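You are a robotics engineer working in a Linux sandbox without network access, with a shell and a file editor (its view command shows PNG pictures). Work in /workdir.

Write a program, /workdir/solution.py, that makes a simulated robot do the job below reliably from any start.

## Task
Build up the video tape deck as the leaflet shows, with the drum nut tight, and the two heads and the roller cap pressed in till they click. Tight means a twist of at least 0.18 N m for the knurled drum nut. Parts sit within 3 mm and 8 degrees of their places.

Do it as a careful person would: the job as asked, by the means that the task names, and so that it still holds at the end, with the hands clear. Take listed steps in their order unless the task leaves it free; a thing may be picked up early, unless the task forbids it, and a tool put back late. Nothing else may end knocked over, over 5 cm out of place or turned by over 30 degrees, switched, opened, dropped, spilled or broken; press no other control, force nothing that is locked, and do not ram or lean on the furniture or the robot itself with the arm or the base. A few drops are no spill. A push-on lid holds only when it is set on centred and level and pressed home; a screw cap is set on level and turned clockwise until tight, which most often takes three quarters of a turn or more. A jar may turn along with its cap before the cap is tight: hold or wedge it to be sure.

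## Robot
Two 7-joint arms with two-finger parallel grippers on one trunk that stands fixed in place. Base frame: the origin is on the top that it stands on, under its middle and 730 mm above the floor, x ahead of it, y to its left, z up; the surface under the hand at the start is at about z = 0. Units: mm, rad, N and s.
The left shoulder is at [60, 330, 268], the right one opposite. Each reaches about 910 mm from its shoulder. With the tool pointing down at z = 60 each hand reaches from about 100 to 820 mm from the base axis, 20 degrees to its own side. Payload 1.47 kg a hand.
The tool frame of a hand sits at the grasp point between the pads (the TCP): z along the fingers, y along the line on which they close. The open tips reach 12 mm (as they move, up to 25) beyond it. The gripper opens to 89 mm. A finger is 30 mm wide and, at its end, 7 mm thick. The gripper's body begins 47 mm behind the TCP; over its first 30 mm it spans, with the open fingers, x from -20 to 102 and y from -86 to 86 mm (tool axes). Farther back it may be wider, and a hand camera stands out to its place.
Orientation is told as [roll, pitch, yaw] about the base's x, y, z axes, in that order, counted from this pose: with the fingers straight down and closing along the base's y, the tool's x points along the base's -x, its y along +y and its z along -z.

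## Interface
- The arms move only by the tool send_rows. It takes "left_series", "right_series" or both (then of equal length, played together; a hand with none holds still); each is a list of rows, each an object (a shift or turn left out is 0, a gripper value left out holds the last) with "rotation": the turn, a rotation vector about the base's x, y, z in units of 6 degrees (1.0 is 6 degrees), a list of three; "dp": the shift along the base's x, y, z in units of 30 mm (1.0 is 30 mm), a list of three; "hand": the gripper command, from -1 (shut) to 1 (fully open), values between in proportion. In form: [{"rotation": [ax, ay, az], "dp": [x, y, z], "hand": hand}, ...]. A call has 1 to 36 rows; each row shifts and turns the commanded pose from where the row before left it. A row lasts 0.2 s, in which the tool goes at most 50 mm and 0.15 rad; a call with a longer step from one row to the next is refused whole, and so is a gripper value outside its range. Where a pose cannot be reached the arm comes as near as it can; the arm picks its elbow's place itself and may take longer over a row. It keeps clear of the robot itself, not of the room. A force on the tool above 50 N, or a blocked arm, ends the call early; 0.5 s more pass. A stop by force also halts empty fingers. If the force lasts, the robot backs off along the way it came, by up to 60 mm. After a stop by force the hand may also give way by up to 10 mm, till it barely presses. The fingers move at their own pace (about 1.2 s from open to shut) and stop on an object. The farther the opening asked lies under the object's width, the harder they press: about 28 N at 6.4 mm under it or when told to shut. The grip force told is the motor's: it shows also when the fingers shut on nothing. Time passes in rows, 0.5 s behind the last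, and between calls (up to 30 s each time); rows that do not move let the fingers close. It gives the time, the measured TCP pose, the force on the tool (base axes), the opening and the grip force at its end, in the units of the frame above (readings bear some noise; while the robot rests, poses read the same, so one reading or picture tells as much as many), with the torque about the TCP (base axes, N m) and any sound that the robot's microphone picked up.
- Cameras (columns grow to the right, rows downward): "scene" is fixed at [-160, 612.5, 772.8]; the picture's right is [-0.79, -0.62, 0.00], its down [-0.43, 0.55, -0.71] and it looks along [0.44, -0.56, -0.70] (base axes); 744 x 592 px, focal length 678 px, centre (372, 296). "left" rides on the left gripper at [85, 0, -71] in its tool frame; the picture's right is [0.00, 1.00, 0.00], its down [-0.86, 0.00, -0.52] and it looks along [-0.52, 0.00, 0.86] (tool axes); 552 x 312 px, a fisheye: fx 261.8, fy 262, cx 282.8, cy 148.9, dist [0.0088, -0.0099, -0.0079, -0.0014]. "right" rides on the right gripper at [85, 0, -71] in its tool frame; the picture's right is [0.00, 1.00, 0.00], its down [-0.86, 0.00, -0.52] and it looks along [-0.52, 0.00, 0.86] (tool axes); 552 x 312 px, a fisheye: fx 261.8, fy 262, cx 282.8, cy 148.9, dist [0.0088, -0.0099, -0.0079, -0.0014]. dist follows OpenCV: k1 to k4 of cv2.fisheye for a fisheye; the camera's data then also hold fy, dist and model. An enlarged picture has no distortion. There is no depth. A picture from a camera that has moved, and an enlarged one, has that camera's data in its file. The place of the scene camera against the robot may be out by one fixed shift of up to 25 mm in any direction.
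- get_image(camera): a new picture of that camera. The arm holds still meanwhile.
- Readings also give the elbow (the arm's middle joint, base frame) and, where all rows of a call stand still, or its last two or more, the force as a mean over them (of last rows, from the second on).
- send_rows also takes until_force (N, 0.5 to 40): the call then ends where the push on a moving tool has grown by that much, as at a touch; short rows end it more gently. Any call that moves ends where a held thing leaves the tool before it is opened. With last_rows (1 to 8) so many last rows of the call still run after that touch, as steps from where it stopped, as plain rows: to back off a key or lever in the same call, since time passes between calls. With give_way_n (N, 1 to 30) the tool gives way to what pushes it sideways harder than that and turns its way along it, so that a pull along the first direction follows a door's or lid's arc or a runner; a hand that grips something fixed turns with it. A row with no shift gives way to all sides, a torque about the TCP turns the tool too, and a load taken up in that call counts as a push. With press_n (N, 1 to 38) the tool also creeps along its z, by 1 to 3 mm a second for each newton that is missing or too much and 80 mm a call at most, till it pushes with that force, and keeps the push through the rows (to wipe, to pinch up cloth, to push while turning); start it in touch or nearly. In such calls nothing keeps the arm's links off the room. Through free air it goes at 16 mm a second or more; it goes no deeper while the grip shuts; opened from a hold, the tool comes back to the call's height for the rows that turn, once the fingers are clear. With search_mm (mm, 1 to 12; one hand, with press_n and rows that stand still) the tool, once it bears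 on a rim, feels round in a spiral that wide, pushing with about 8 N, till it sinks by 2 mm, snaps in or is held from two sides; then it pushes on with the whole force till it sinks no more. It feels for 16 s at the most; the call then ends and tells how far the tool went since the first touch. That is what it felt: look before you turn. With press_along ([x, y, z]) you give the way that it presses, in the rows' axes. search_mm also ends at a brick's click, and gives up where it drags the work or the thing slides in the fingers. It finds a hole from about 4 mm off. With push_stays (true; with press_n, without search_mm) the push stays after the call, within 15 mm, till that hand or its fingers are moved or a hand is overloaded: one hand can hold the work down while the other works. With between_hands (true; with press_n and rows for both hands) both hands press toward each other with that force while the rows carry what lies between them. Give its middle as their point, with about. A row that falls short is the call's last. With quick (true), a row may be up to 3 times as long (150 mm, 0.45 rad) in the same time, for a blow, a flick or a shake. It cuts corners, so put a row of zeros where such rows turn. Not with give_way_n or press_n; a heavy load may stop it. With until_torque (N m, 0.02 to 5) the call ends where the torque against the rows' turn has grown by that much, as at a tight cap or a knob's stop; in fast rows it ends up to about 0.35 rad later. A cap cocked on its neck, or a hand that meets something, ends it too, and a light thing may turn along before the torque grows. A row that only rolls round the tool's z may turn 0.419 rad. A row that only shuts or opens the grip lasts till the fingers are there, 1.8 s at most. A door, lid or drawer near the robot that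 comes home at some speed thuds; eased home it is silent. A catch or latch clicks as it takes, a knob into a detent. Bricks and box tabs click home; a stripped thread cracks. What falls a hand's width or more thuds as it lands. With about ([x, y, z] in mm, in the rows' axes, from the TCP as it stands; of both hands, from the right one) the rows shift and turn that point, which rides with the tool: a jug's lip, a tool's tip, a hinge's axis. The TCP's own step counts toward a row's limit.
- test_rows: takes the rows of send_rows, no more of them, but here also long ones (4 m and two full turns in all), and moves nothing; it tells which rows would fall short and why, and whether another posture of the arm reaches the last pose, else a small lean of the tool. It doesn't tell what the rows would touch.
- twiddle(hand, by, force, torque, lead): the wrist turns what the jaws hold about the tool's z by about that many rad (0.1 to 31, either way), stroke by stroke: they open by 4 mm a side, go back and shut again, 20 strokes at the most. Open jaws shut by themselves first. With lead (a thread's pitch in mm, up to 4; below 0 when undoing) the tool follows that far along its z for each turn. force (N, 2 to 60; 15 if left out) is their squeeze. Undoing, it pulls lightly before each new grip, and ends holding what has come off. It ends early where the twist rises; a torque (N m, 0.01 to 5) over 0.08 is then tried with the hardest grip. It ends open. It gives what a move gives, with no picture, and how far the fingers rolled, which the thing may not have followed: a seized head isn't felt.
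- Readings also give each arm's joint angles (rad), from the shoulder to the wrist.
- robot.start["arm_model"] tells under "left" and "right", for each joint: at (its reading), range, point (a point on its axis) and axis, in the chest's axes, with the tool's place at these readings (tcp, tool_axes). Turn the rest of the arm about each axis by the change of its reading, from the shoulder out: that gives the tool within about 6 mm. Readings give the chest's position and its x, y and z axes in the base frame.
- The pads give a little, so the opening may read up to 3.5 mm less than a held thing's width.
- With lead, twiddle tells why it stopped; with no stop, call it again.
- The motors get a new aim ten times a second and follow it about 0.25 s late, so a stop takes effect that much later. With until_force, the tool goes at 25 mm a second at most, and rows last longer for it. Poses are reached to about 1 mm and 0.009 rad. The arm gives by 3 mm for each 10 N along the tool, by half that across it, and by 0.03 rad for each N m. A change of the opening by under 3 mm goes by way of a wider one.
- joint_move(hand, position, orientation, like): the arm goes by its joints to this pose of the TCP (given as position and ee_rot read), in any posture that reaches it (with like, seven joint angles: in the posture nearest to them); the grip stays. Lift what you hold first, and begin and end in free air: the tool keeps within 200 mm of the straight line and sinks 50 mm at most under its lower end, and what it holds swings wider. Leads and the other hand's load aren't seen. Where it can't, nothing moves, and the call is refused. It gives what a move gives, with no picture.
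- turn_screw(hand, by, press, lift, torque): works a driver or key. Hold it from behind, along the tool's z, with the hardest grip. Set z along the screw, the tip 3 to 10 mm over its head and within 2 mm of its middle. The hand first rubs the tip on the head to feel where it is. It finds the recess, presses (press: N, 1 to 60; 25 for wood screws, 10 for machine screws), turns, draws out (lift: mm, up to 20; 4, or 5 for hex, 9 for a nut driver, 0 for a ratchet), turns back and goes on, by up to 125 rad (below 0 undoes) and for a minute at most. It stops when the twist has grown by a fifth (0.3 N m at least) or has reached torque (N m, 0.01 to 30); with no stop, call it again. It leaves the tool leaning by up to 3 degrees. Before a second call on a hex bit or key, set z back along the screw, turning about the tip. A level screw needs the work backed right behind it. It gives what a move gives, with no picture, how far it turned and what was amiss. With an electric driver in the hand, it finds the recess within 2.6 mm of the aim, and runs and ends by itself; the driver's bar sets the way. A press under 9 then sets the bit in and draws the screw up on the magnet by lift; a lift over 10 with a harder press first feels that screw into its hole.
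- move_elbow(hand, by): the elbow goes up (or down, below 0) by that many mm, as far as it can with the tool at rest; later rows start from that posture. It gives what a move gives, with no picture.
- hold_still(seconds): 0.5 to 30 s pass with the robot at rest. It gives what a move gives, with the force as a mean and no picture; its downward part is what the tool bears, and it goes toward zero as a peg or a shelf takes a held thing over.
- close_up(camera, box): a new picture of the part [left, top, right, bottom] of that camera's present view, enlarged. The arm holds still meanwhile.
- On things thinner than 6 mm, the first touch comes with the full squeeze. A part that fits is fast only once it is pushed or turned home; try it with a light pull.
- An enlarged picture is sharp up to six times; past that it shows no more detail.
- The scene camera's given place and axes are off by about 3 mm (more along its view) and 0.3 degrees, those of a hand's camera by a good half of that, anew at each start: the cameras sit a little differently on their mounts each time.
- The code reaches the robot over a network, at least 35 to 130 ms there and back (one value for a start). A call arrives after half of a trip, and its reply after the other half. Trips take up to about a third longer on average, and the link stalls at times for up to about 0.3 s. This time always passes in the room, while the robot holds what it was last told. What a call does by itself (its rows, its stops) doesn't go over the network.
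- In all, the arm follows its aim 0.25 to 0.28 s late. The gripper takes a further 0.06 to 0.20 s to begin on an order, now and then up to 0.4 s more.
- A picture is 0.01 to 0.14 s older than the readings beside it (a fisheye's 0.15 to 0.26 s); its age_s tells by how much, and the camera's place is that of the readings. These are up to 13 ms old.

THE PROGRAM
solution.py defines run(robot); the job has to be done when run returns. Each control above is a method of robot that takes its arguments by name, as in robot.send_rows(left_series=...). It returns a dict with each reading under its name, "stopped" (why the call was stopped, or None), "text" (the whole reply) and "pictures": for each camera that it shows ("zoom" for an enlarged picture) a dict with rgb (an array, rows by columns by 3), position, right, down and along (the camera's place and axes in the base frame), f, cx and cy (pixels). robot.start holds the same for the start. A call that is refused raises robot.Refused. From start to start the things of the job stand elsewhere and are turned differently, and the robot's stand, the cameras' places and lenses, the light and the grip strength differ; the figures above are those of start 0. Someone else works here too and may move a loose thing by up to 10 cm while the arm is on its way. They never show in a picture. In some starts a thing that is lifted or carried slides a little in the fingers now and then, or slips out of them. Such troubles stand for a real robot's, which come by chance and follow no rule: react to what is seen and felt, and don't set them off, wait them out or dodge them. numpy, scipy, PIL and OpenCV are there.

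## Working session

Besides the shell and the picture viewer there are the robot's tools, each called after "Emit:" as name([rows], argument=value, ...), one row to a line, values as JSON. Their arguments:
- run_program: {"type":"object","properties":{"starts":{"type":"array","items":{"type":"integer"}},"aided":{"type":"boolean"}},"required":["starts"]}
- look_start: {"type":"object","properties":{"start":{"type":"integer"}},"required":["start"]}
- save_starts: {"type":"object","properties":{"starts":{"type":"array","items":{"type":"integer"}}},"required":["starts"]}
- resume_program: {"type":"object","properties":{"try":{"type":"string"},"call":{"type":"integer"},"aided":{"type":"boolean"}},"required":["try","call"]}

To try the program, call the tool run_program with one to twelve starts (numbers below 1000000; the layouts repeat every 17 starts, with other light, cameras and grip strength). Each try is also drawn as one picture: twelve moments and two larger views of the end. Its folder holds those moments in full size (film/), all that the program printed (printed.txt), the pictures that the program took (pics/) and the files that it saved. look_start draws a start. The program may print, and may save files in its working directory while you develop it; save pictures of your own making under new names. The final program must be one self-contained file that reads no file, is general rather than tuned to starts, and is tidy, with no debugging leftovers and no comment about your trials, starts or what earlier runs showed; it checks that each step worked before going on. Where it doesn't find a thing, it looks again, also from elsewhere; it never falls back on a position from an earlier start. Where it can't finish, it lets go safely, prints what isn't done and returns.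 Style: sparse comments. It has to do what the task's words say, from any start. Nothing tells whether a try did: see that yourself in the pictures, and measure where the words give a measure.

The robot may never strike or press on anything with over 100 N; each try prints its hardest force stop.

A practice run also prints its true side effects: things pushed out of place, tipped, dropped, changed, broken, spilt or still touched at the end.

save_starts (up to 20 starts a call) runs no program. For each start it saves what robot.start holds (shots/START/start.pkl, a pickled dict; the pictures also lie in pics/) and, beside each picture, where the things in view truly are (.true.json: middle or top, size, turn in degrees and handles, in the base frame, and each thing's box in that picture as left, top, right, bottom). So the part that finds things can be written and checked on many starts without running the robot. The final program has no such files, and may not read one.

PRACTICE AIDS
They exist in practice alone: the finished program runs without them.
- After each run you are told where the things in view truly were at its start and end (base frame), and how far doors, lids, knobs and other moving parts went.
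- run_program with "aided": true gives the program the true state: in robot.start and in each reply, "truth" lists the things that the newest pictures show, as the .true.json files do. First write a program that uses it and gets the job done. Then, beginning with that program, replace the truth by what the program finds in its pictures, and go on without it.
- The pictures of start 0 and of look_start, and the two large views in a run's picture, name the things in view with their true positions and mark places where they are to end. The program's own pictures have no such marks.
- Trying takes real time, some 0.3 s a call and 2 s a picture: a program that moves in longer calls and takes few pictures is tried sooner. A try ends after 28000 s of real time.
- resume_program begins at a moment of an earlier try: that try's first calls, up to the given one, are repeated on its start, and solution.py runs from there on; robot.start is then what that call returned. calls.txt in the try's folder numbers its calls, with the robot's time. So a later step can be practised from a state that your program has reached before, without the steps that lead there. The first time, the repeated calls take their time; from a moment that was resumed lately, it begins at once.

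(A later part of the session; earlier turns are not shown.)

View /workdir/out/scenes0.png

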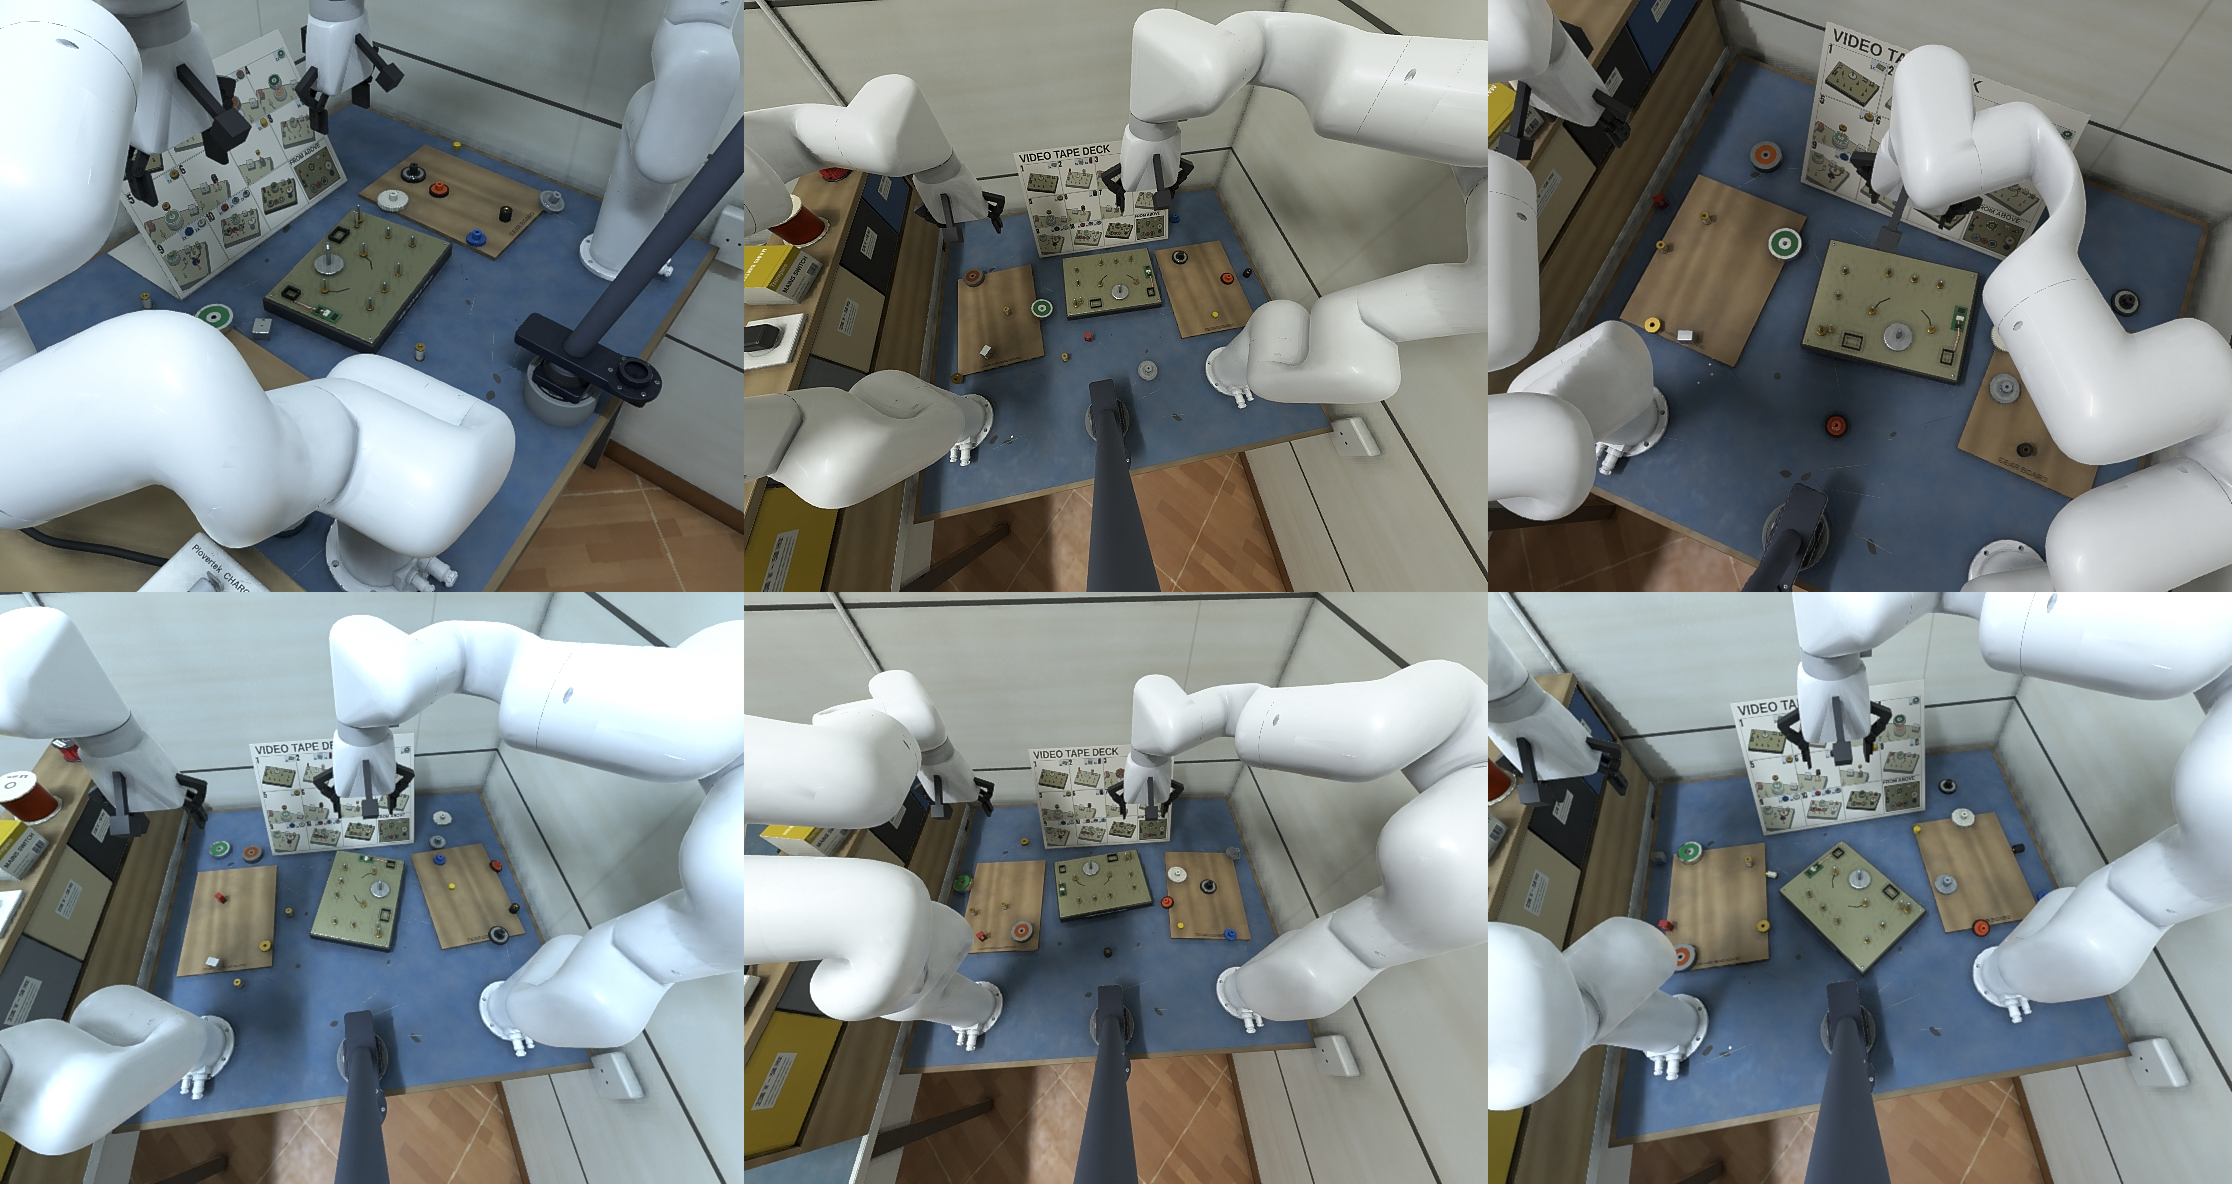

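View /workdir/out/scenes1.png

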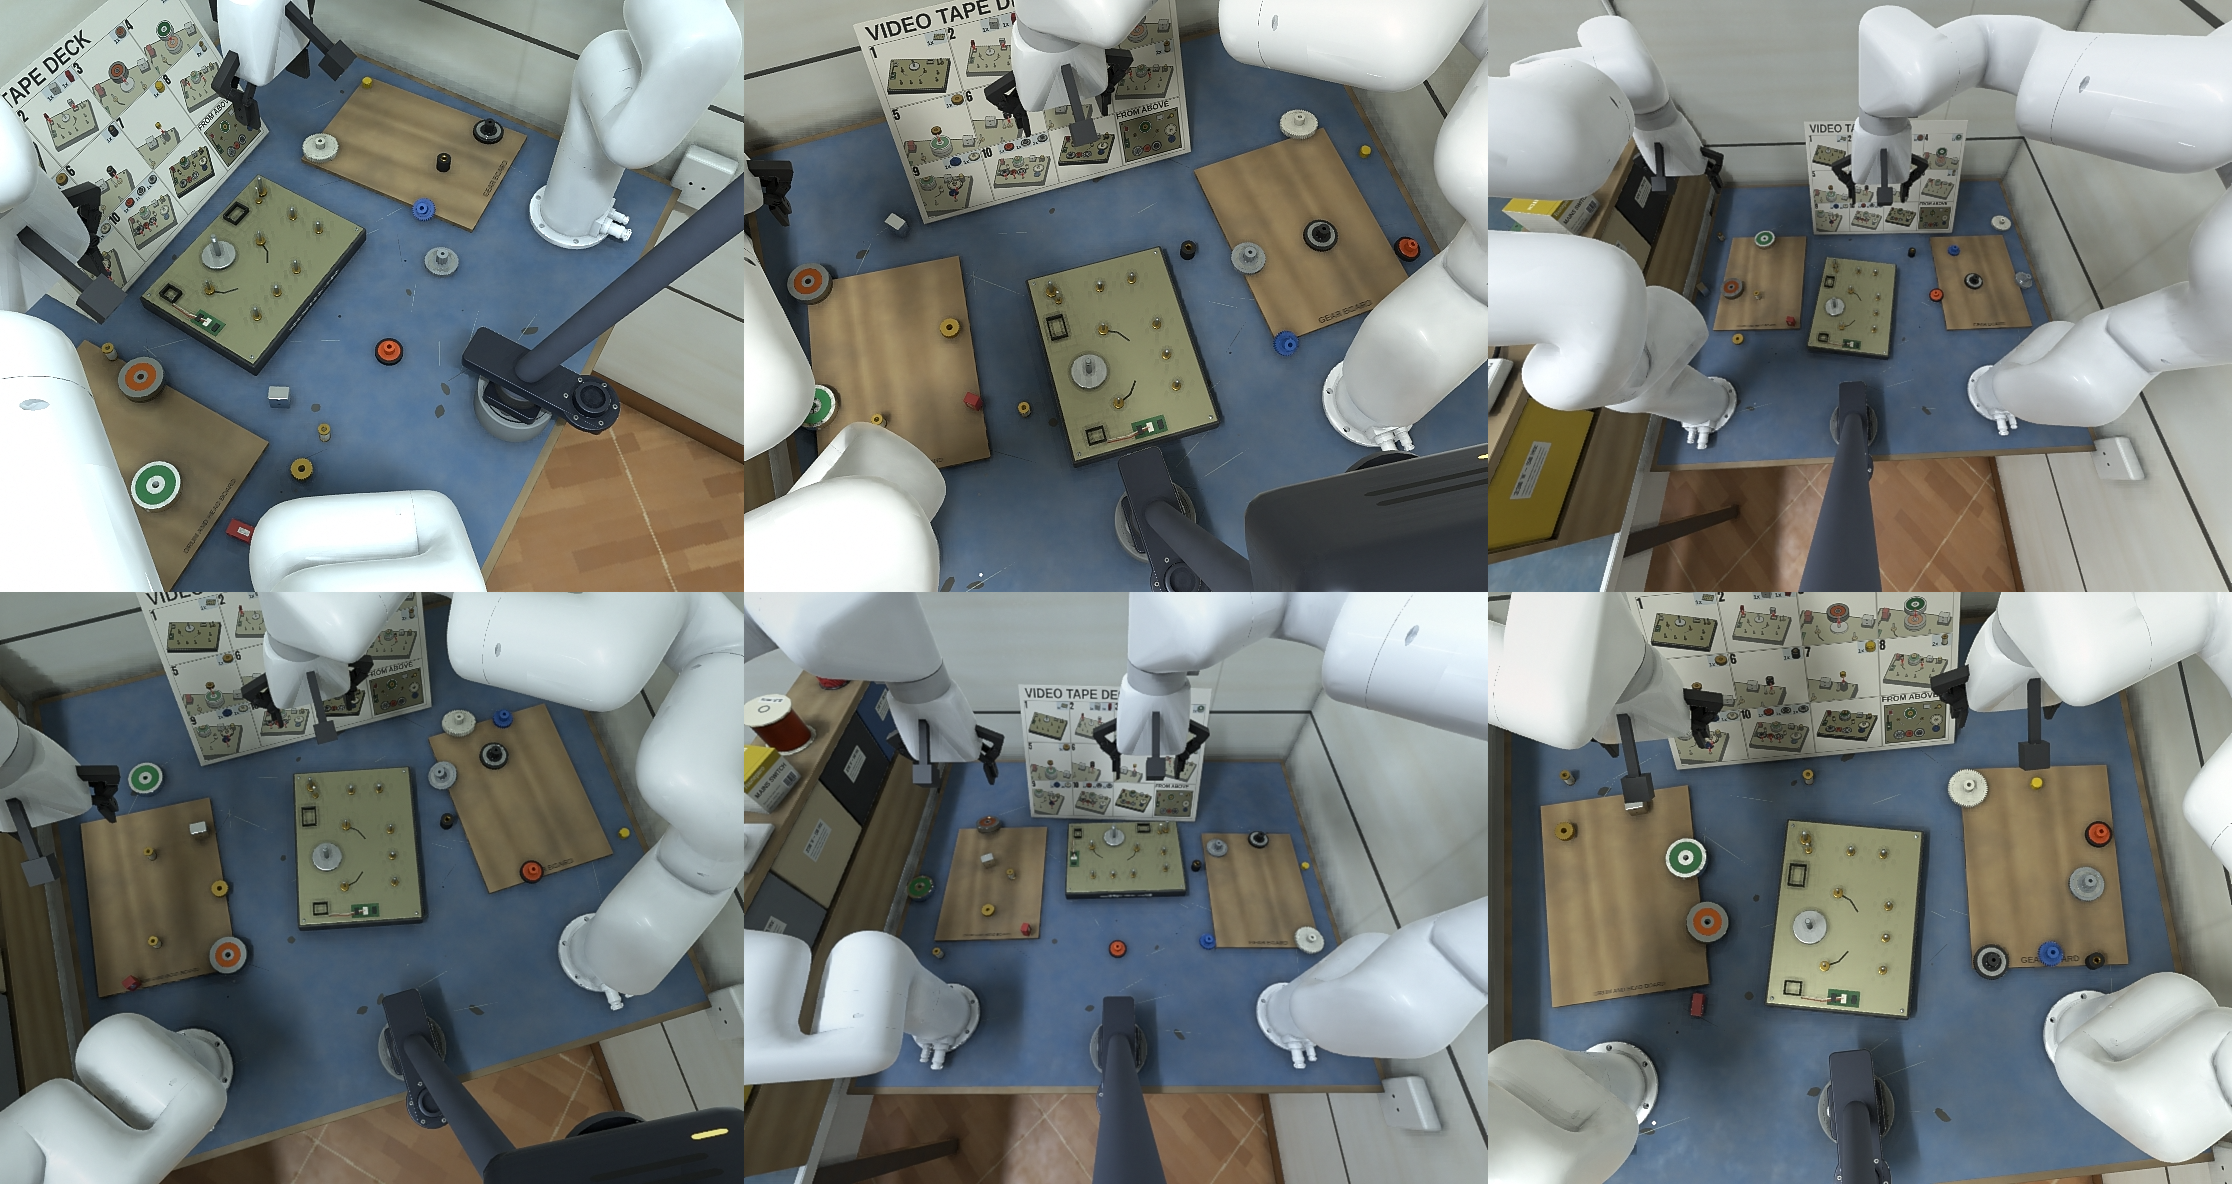

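View /workdir/out/scenes2.png

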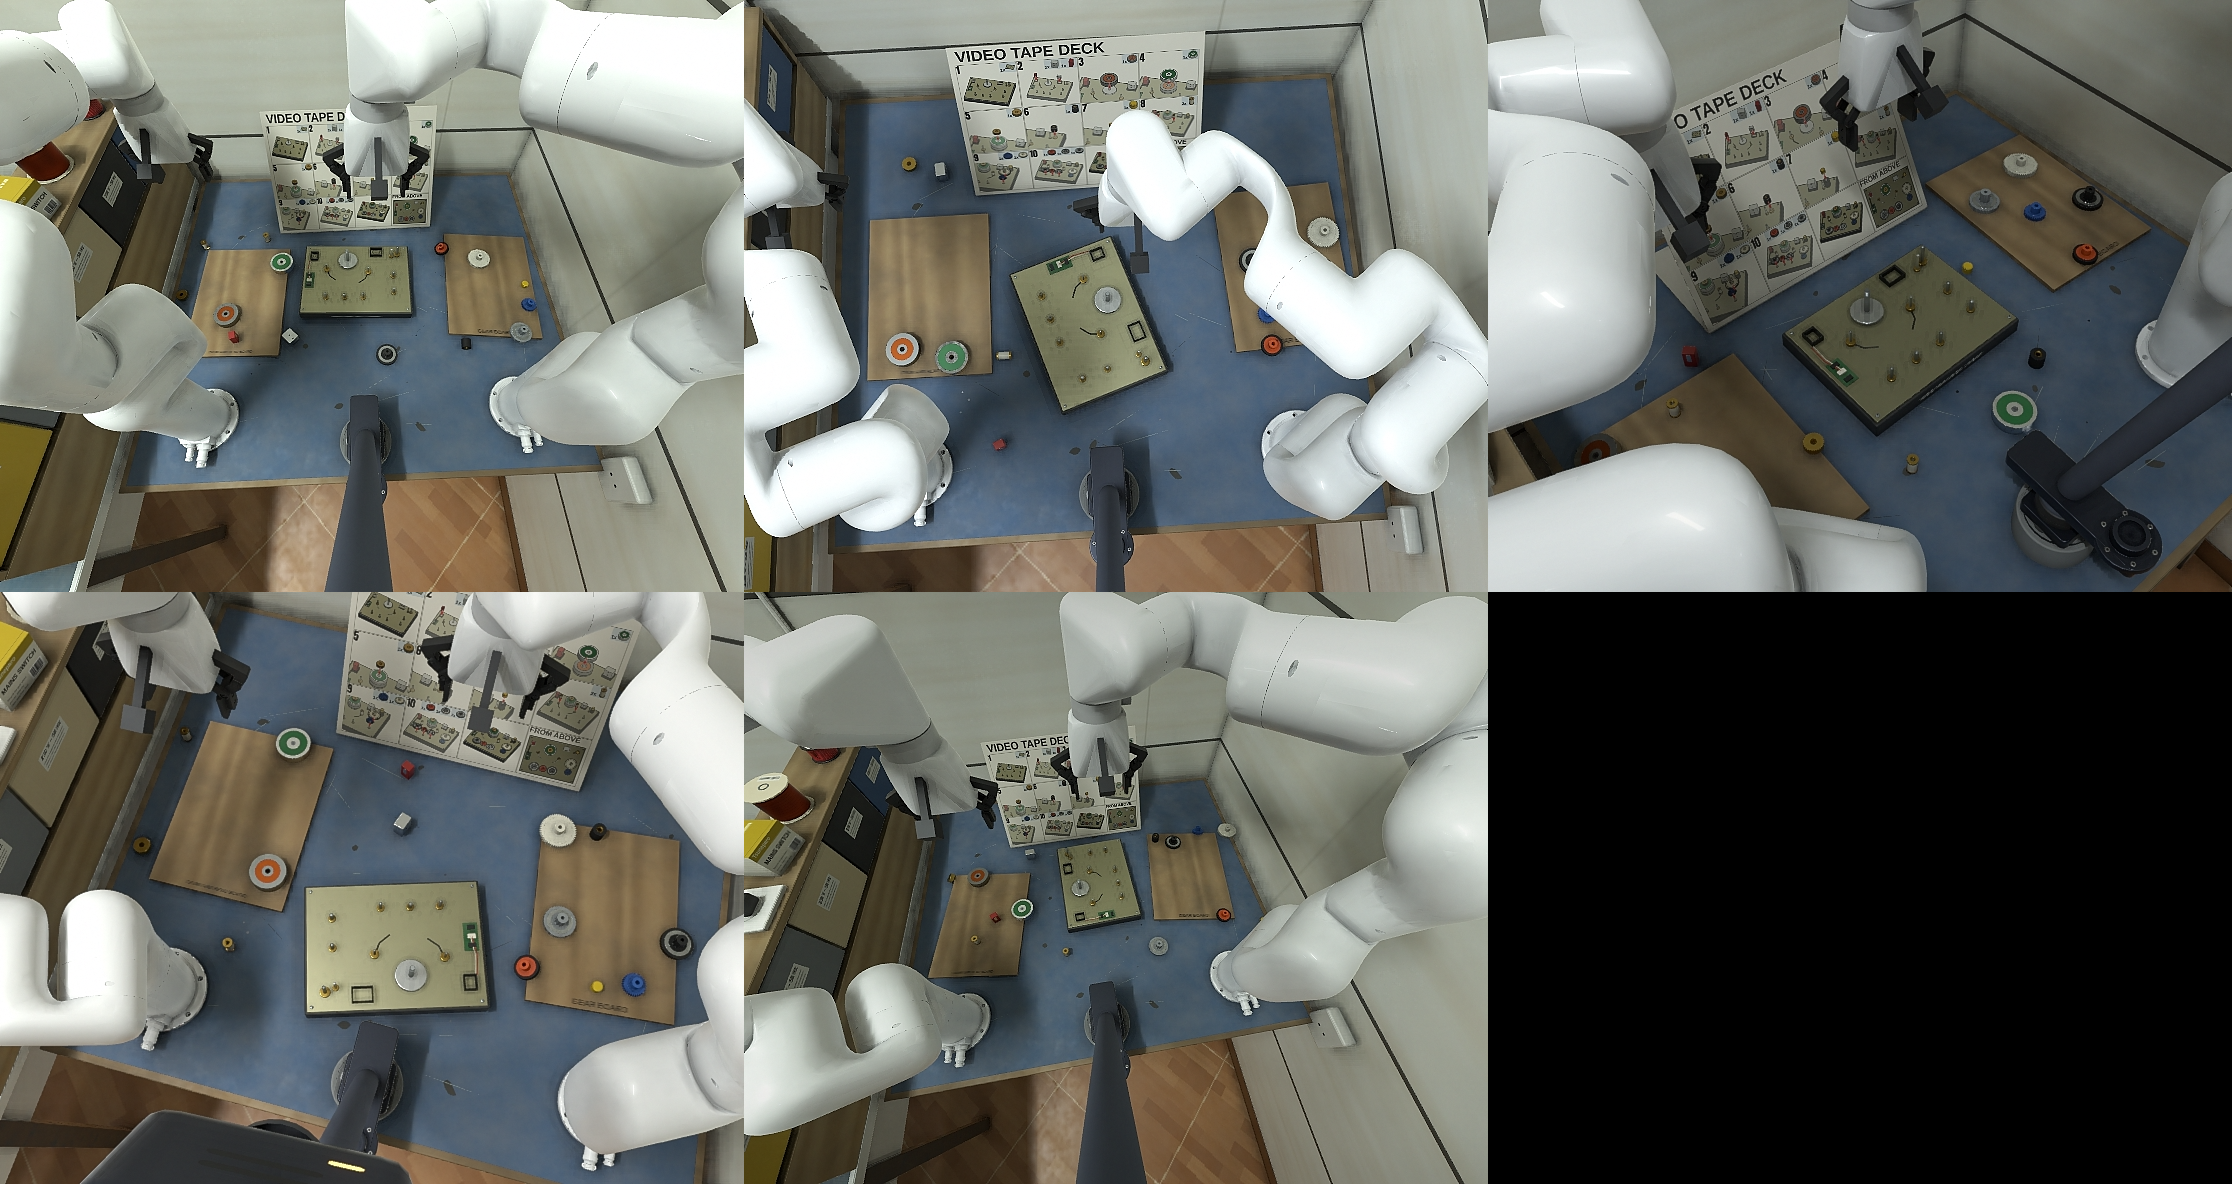

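```bash
cd /workdir; mkdir -p src; cat > src/base0.py <<'E'
import numpy as np, cv2, pickle, json
from scipy.spatial.transform import Rotation as Rot
R0=np.diag([-1.,1,-1])
def rot_of(e): return Rot.from_euler('xyz',e).as_matrix()@R0
def down(yaw=0,pitch=0,roll=0): return rot_of(np.radians([roll,pitch,yaw]))
class B:
    def __init__(s,robot):
        s.r=robot; s.last=robot.start
        s.cmd={h:(np.array(s.last[h+'_position'],float),rot_of(s.last[h+'_ee_rot'])) for h in('left','right')}
    def pose(s,h): return np.array(s.last[h+'_position'],float),rot_of(s.last[h+'_ee_rot'])
    def rows(s,h,p,R=None,step=40,hand=None):
        p0,Ra=s.pose(h)
        if R is None:R=Ra
        d=np.array(p,float)-p0; rv=Rot.from_matrix(R@Ra.T).as_rotvec()
        n=int(max(1,np.ceil(np.linalg.norm(d)/step),np.ceil(np.linalg.norm(rv)/0.14)))
        r={'dp':(d/n/30).tolist(),'rotation':(np.degrees(rv)/n/6).tolist()}
        if hand is not None:r['hand']=hand
        return [r]*n
    def go(s,h,p,R=None,step=40,hand=None,**k):
        rows=s.rows(h,p,R,step,hand)
        for i in range(0,len(rows),36):
            s.last=s.r.send_rows(**{h+'_series':rows[i:i+36]},**k)
            if s.last['stopped']: print('STOP',s.last['stopped']);break
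        return s.last
    def zoom(s,cam,box):
        r=s.r.close_up(camera=cam,box=[int(b) for b in box]); return r['pictures']['zoom']
def save(n,p): cv2.imwrite(n+'.png',p['rgb'][:,:,::-1])
E
cat src/base0.py > solution.py; cat >> solution.py <<'E'
def run(robot):
    b=B(robot)
    r=b.go('right',[350,-330,300]); print(r['text']); print(r.keys()); print(list(r['pictures']))
    r=b.go('left',[330,330,300])
    r=robot.get_image(camera='scene'); print(r['text']); print(r.keys())
    p=r['pictures']['scene']
    for i,box in enumerate([(120,0,300,140),(240,0,420,140),(330,0,510,140),(120,70,300,210),(240,70,420,210),(330,70,510,210)]):
        z=b.zoom('scene',box); print({k:(v if k!='rgb' else v.shape) for k,v in z.items()})
    r=b.go('right',[470,-20,230],down(0,-35)); print(r['text'])
    r=robot.get_image(camera='right')
    for box in [(100,0,450,200),(100,112,450,312),(0,0,552,312),(200,100,300,200)]:
        z=b.zoom('right',box); print({k:(v if k!='rgb' else v.shape) for k,v in z.items()})
    print(robot.test_rows(right_series=[{'dp':[20,0,0]}]))
E
```

```text
(no output)
```

Emit:
run_program(starts=[11], aided=true)

```text
start 11: the program ran to its end; ended at 7 s after 16 calls; force stops 0; side effects: none; picture: runs/002_start11/film.png
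truly, at the start (base frame, mm): video tape deck middle [260.0, -13.0, 42.0], turned -12.0 degrees; large white gear middle [435.0, -212.0, 19.0], turned 67.0 degrees; small blue gear middle [178.0, -293.0, 19.0], turned -156.0 degrees; grey reel table middle [273.0, -361.0, 22.0], turned 91.0 degrees; black reel table middle [176.0, -209.0, 22.0], turned 83.0 degrees; orange clutch wheel middle [344.0, -391.0, 19.0], turned 150.0 degrees; dull lower drum middle [273.0, 184.0, 16.0], turned -133.0 degrees; green-topped head drum middle [370.0, 207.0, 17.0], turned 67.0 degrees; white guide roller middle [517.0, 379.0, 13.0], turned -4.0 degrees; white guide roller middle [478.0, 21.0, 13.0], turned -157.0 degrees; rubber pinch roller middle [161.0, -351.0, 20.0], turned -75.0 degrees; knurled drum nut middle [431.0, 382.0, 16.0], turned -88.0 degrees; red erase head middle [161.0, 205.0, 9.0], turned 80.0 degrees; silver sound head middle [457.0, 275.0, 24.0], turned -86.0 degrees; yellow roller cap middle [432.0, -314.0, 15.0], turned -174.0 degrees; tape deck leaflet middle [610.0, 7.0, 133.0], turned -90.0 degrees
truly, at the end (base frame, mm): video tape deck middle [260.0, -13.0, 42.0], turned -12.0 degrees; large white gear middle [435.0, -212.0, 19.0], turned 67.0 degrees; small blue gear middle [178.0, -293.0, 19.0], turned -156.0 degrees; grey reel table middle [273.0, -361.0, 22.0], turned 91.0 degrees; black reel table middle [176.0, -209.0, 22.0], turned 83.0 degrees; orange clutch wheel middle [344.0, -391.0, 19.0], turned 150.0 degrees; dull lower drum middle [273.0, 184.0, 16.0], turned -133.0 degrees; green-topped head drum middle [370.0, 207.0, 17.0], turned 67.0 degrees; white guide roller middle [517.0, 379.0, 13.0], turned -4.0 degrees; white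 guide roller middle [478.0, 21.0, 13.0], turned -157.0 degrees; rubber pinch roller middle [161.0, -351.0, 20.0], turned -75.0 degrees; knurled drum nut middle [431.0, 382.0, 16.0], turned -88.0 degrees; red erase head middle [161.0, 205.0, 9.0], turned 80.0 degrees; silver sound head middle [457.0, 275.0, 24.0], turned -86.0 degrees; yellow roller cap middle [432.0, -314.0, 15.0], turned -174.0 degrees; tape deck leaflet middle [610.0, 7.0, 133.0], turned -90.0 degrees
he last pose from here)', 'right hand would fall short': 'row 1 (row 1: the arm is stretched; short by 240.0 mm and 0.0 rad; no clear posture reaches the last pose from here)', 'truth': [{'name': 'video tape deck', 'centre': [260.0, -13.0, 42.0], 'size': [270.0, 200.0, 83.0], 'yaw': -12.0, 'tilt': 0, 'foot_top_z': [0.0, 83.0]}, {'name': 'large white gear', 'centre': [435.0, -212.0, 19.0], 'size': [55.0, 55.0, 20.0], 'yaw': 67.0, 'tilt': 0, 'foot_top_z': [9.0, 29.0]}, {'name': 'small blue gear', 'centre': [178.0, -293.0, 19.0], 'size': [33.0, 33.0, 20.0], 'yaw': -156.0, 'tilt': 0, 'foot_top_z': [9.0, 29.0]}, {'name': 'grey reel table', 'centre': [273.0, -361.0, 22.0], 'size': [50.0, 50.0, 26.0], 'yaw': 91.0, 'tilt': 0, 'foot_top_z': [9.0, 35.0]}, {'name': 'black reel table', 'centre': [176.0, -209.0, 22.0], 'size': [50.0, 50.0, 26.0], 'yaw': 83.0, 'tilt': 0, 'foot_top_z': [9.0, 35.0]}, {'name': 'orange clutch wheel', 'centre': [344.0, -391.0, 19.0], 'size': [38.0, 38.0, 20.0], 'yaw': 150.0, 'tilt': 0, 'foot_top_z': [9.0, 29.0]}, {'name': 'dull lower drum', 'centre': [273.0, 184.0, 16.0], 'size': [58.0, 58.0, 18.0], 'yaw': -133.0, 'tilt': 15, 'foot_top_z': [-3.0, 36.0]}, {'name': 'green-topped head drum', 'centre': [370.0, 207.0, 17.0], 'size': [58.0, 58.0, 16.0], 'yaw': 67.0, 'tilt': 0, 'foot_top_z': [9.0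, 25.0]}, {'name': 'white guide roller', 'centre': [517.0, 379.0, 13.0], 'size': [15.0, 15.0, 25.0], 'yaw': -4.0, 'tilt': 0, 'foot_top_z': [0.0, 25.0]}, {'name': 'white guide roller', 'centre': [478.0, 21.0, 13.0], 'size': [15.0, 15.0, 25.0], 'yaw': -157.0, 'tilt': 0, 'foot_top_z': [0.0, 25.0]}, {'name': 'rubber pinch roller', 'centre': [161.0, -351.0, 20.0], 'size': [22.0, 21.0, 22.0], 'yaw': -75.0, 'tilt': 0, 'foot_top_z': [9.0, 31.0]}, {'name': 'knurled drum nut', 'centre': [431.0, 382.0, 16.0], 'size': [27.0, 26.0, 14.0], 'yaw': -88.0, 'tilt': 0, 'foot_top_z': [9.0, 23.0]}, {'name': 'red erase head', 'centre': [161.0, 205.0, 9.0], 'size': [14.0, 18.0, 30.0], 'yaw': 80.0, 'tilt': 90, 'foot_top_z': [0.0, 18.0]}, {'name': 'silver sound head', 'centre': [457.0, 275.0, 24.0], 'size': [26.0, 18.0, 30.0], 'yaw': -86.0, 'tilt': 0, 'foot_top_z': [9.0, 39.0]}, {'name': 'yellow roller cap', 'centre': [432.0, -314.0, 15.0], 'size': [16.0, 16.0, 12.0], 'yaw': -174.0, 'tilt': 0, 'foot_top_z': [9.0, 21.0]}, {'name': 'tape deck leaflet', 'centre': [610.0, 7.0, 133.0], 'size': [420.0, 193.0, 265.0], 'yaw': -90.0, 'tilt': 0, 'foot_top_z': [0.0, 265.0]}], 'pictures': {}}
```

```bash
cd /workdir/runs/002_start11; ls -R . | head -80; cut -c1-900 printed.txt; cat calls.txt
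```

```text
.:
calls.txt
film
film.png
pics
printed.txt
solution.py

./film:
00_0s.png
01_0s.png
02_0s.png
03_4s.png
04_4s.png
05_4s.png
06_4s.png
07_4s.png
08_4s.png
09_7s.png
10_7s.png
11_7s.png

./pics:
000_left.json
000_left.png
000_right.json
000_right.png
000_scene.json
000_scene.png
003_scene.json
003_scene.png
004_zoom.json
004_zoom.png
005_zoom.json
005_zoom.png
006_zoom.json
006_zoom.png
007_zoom.json
007_zoom.png
008_zoom.json
008_zoom.png
009_zoom.json
009_zoom.png
011_right.json
011_right.png
012_zoom.json
012_zoom.png
013_zoom.json
013_zoom.png
014_zoom.json
014_zoom.png
015_zoom.json
015_zoom.png
STOP stopped in row 3 (right hand): the arm was blocked; the commanded pose is now the measured one
time: 1.9
left_position: [428.9, 173.9, 301.1]
left_ee_rot: [0.0, 0.0, 0.0]
left_force: [-0.1, -0.1, 0.1]
left_ft_torque: [0.02, -0.02, 0.0]
left_width: 88.8
left_finger_force: 0.0
left_joint angles: [0.688, -0.276, -0.253, 2.105, -0.07, 1.304, -2.679]
left_elbow: [43.8, 360.4, 564.8]
right_position: [393.7, -244.6, 312.3]
right_ee_rot: [0.0, 0.0, 0.0]
right_force: [0.3, 0.7, -0.1]
right_ft_torque: [-0.01, -0.01, -0.01]
right_width: 89.0
right_finger_force: 0.0
right_joint angles: [0.36, -0.461, -0.087, 2.236, -0.04, 1.365, -2.852]
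right_elbow: [-15.6, -363.5, 551.8]
right joints allow a turn about the tool's z of: [6.283, -1.396]
the right forearm leant on something, up to 46 N
chest position: [0.2, -0.0, 268.2]
chest axes: [[1.0, 0.0, 0.0], [0.0, 1.0, 0.0], [0.0, 0.0, 1.0]]
hardest press of base, trunk or arm so far: 45 N
stops so far: 1
stopped in row 3 (right hand): the arm was blocked; the commanded pose is now the measured one
dict_keys(['stopped', 'text', 'time', 'left_position', 'left_ee_rot', 'left_force', 'left_ft_torque', 'left_width', 'left_finger_force', 'left_joint angles', 'left_elbow', 'right_position', 'right_ee_rot', 'right_force', 'right_ft_torque', 'right_width', 'right_finger_force', 'right_joint angles', 'right_elbow', "right joints allow a turn about the tool's z of", 'the right forearm leant on something, up to 46 N', 'chest position', 'chest axes', 'hardest press of base, trunk or arm so far', 'stops so far', 'stopped in row 3 (right hand)', 'truth', 'pictures'])
[]
taken
dict_keys(['stopped', 'text', 'taken', 'truth', 'pictures'])
{'position': array([  44. ,  -10.7, 1089.2]), 'right': array([-0.1034, -0.9946,  0.    ]), 'down': array([-0.9684,  0.1006, -0.2283]), 'along': array([ 0.2271, -0.0236, -0.9736]), 'f': 3155.8, 'cx': 1041.6, 'cy': 1223.5, 'age_s': 0.023, 'rgb': (592, 744, 3)}
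{'position': array([  44. ,  -10.7, 1089.2]), 'right': array([-0.1034, -0.9946,  0.    ]), 'down': array([-0.9684,  0.1006, -0.2283]), 'along': array([ 0.2271, -0.0236, -0.9736]), 'f': 3155.8, 'cx': 545.6, 'cy': 1223.5, 'age_s': 0.046, 'rgb': (592, 744, 3)}
{'position': array([  44. ,  -10.7, 1089.2]), 'right': array([-0.1034, -0.9946,  0.    ]), 'down': array([-0.9684,  0.1006, -0.2283]), 'along': array([ 0.2271, -0.0236, -0.9736]), 'f': 3155.8, 'cx': 173.6, 'cy': 1223.5, 'age_s': 0.023, 'rgb': (592, 744, 3)}
{'position': array([  44. ,  -10.7, 1089.2]), 'right': array([-0.1034, -0.9946,  0.    ]), 'down': array([-0.9684,  0.1006, -0.2283]), 'along': array([ 0.2271, -0.0236, -0.9736]), 'f': 3155.8, 'cx': 1041.6, 'cy': 940.8, 'age_s': 0.046, 'rgb': (592, 744, 3)}
{'position': array([  44. ,  -10.7, 1089.2]), 'right': array([-0.1034, -0.9946,  0.    ]), 'down': array([-0.9684,  0.1006, -0.2283]), 'along': array([ 0.2271, -0.0236, -0.9736]), 'f': 3155.8, 'cx': 545.6, 'cy': 940.8, 'age_s': 0.037, 'rgb': (592, 744, 3)}
{'position': array([  44. ,  -10.7, 1089.2]), 'right': array([-0.1034, -0.9946,  0.    ]), 'down': array([-0.9684,  0.1006, -0.2283]), 'along': array([ 0.2271, -0.0236, -0.9736]), 'f': 3155.8, 'cx': 173.6, 'cy': 940.8, 'age_s': 0.047, 'rgb': (592, 744, 3)}
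time: 6.3
left_position: [329.2, 329.3, 300.8]
left_ee_rot: [0.0, 0.0, 0.0]
left_force: [0.0, 0.8, 0.4]
left_ft_torque: [0.0, 0.01, -0.01]
left_width: 88.8
left_finger_force: 0.0
left_joint angles: [0.522, -0.796, -0.358, 2.44, -0.255, 1.468, -2.848]
left_elbow: [-81.4, 431.6, 507.7]
right_position: [470.4, -19.3, 230.3]
right_ee_rot: [0.0, -0.609, -0.005]
right_force: [0.4, -1.2, 0.4]
right_ft_torque: [-0.01, 0.03, 0.01]
right_width: 89.0
right_finger_force: 0.0
right_joint angles: [0.311, -0.098, 0.431, 2.304, -0.705, 0.576, -1.854]
right_elbow: [70.4, -303.0, 563.4]
right joints allow a turn about the tool's z of: [6.109, -1.222]
chest position: [0.2, -0.0, 268.2]
chest axes: [[1.0, 0.0, 0.0], [0.0, 1.0, 0.0], [0.0, 0.0, 1.0]]
hardest press of base, trunk or arm so far: 45 N
stops so far: 1
{'position': array([359.5, -18.8, 239.3]), 'right': array([3.8e-03, 1.0e+00, 8.0e-04]), 'down': array([ 0.4035, -0.0023,  0.915 ]), 'along': array([ 0.915 , -0.0032, -0.4035]), 'f': 298.7, 'cx': 294.2, 'cy': 360.1, 'age_s': 0.244, 'rgb': (552, 552, 3)}
{'position': array([359.6, -18.9, 239.5]), 'right': array([0.0037, 1.    , 0.0013]), 'down': array([ 0.4028, -0.0027,  0.9153]), 'along': array([ 0.9153, -0.003 , -0.4028]), 'f': 287.7, 'cx': 294.8, 'cy': 168.9, 'age_s': 0.257, 'rgb': (552, 552, 3)}
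{'position': array([359.7, -19.1, 239.4]), 'right': array([0.0037, 1.    , 0.0013]), 'down': array([ 0.4028, -0.0027,  0.9153]), 'along': array([ 0.9153, -0.0029, -0.4028]), 'f': 128.7, 'cx': 275.8, 'cy': 275.8, 'age_s': 0.247, 'rgb': (552, 552, 3)}
{'position': array([359.7, -19.2, 239.7]), 'right': array([0.0039, 1.    , 0.0014]), 'down': array([ 0.4027, -0.0029,  0.9153]), 'along': array([ 0.9153, -0.003 , -0.4027]), 'f': 1381.5, 'cx': 458.5, 'cy': 269.5, 'age_s': 0.247, 'rgb': (552, 552, 3)}
{'stopped': None, 'text': 'right hand would fall short: row 1 (row 1: the arm is stretched; short by 240.0 mm and 0.0 rad; no clear posture reaches the last pose from here)', 'right hand would fall short': 'row 1 (row 1: the arm is stretched; short by 240.0 mm and 0.0 rad; no clear posture reaches the last pose from here)', 'truth': [{'name': 'video tape deck', 'centre': [260.0, -13.0, 42.0], 'size': [270.0, 200.0, 83.0], 'yaw': -12.0, 'tilt': 0, 'foot_top_z': [0.0, 83.0]}, {'name': 'large white gear', 'centre': [435.0, -212.0, 19.0], 'size': [55.0, 55.0, 20.0], 'yaw': 67.0, 'tilt': 0, 'foot_top_z': [9.0, 29.0]}, {'name': 'small blue gear', 'centre': [178.0, -293.0, 19.0], 'size': [33.0, 33.0, 20.0], 'yaw': -156.0, 'tilt': 0, 'foot_top_z': [9.0, 29.0]}, {'name': 'grey reel table', 'centre': [273.0, -361.0, 22.0], 'size': [50.0, 50.0, 26.0], 'yaw': 91.0, 'tilt': 0, 'foot_top_z': [9.0, 35.
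1 1.9 s send_rows
2 3.7 s send_rows
3 3.7 s get_image
4 3.8 s close_up
5 3.9 s close_up
6 4.0 s close_up
7 4.1 s close_up
8 4.2 s close_up
9 4.3 s close_up
10 6.3 s send_rows
11 6.4 s get_image
12 6.5 s close_up
13 6.6 s close_up
14 6.7 s close_up
15 6.8 s close_up
16 6.9 s test_rows
```

View /workdir/runs/002_start11/film.png

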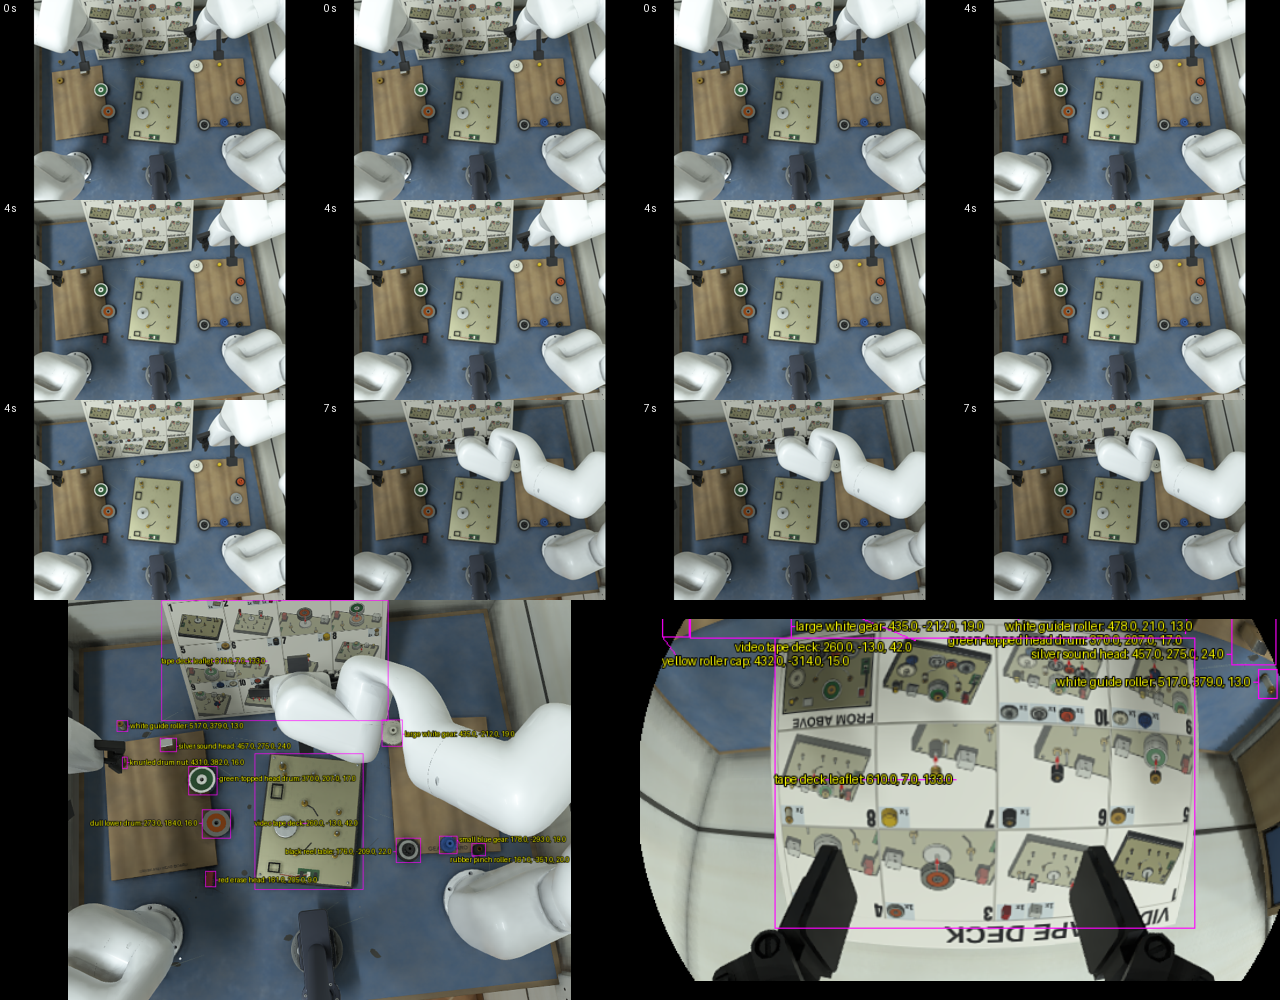

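```bash
cd /workdir; cat > tools/mont.py <<'E'
import sys
from PIL import Image, ImageDraw
out=sys.argv[1]; n=int(sys.argv[2]); sc=float(sys.argv[3]); fs=sys.argv[4:]
ims=[Image.open(f).convert('RGB') for f in fs]
w=int(max(i.width for i in ims)*sc); h=int(max(i.height for i in ims)*sc)
W=Image.new('RGB',(w*n,h*((len(ims)+n-1)//n)))
for k,(i,f) in enumerate(zip(ims,fs)):
    i=i.resize((int(i.width*sc),int(i.height*sc)),Image.LANCZOS); ImageDraw.Draw(i).text((3,3),f.split('/')[-1][:-4],fill=(255,0,255))
    W.paste(i,(w*(k%n),h*(k//n)))
W.save(out)
E
cd runs/002_start11/pics; python3 ../../../tools/mont.py /workdir/out/m.png 3 1 00[4-9]_zoom.png;  python3 ../../../tools/mont.py /workdir/out/m2.png 3 1 011_right.png 01[2-5]_zoom.png 003_scene.png
```

```text
(no output)
```

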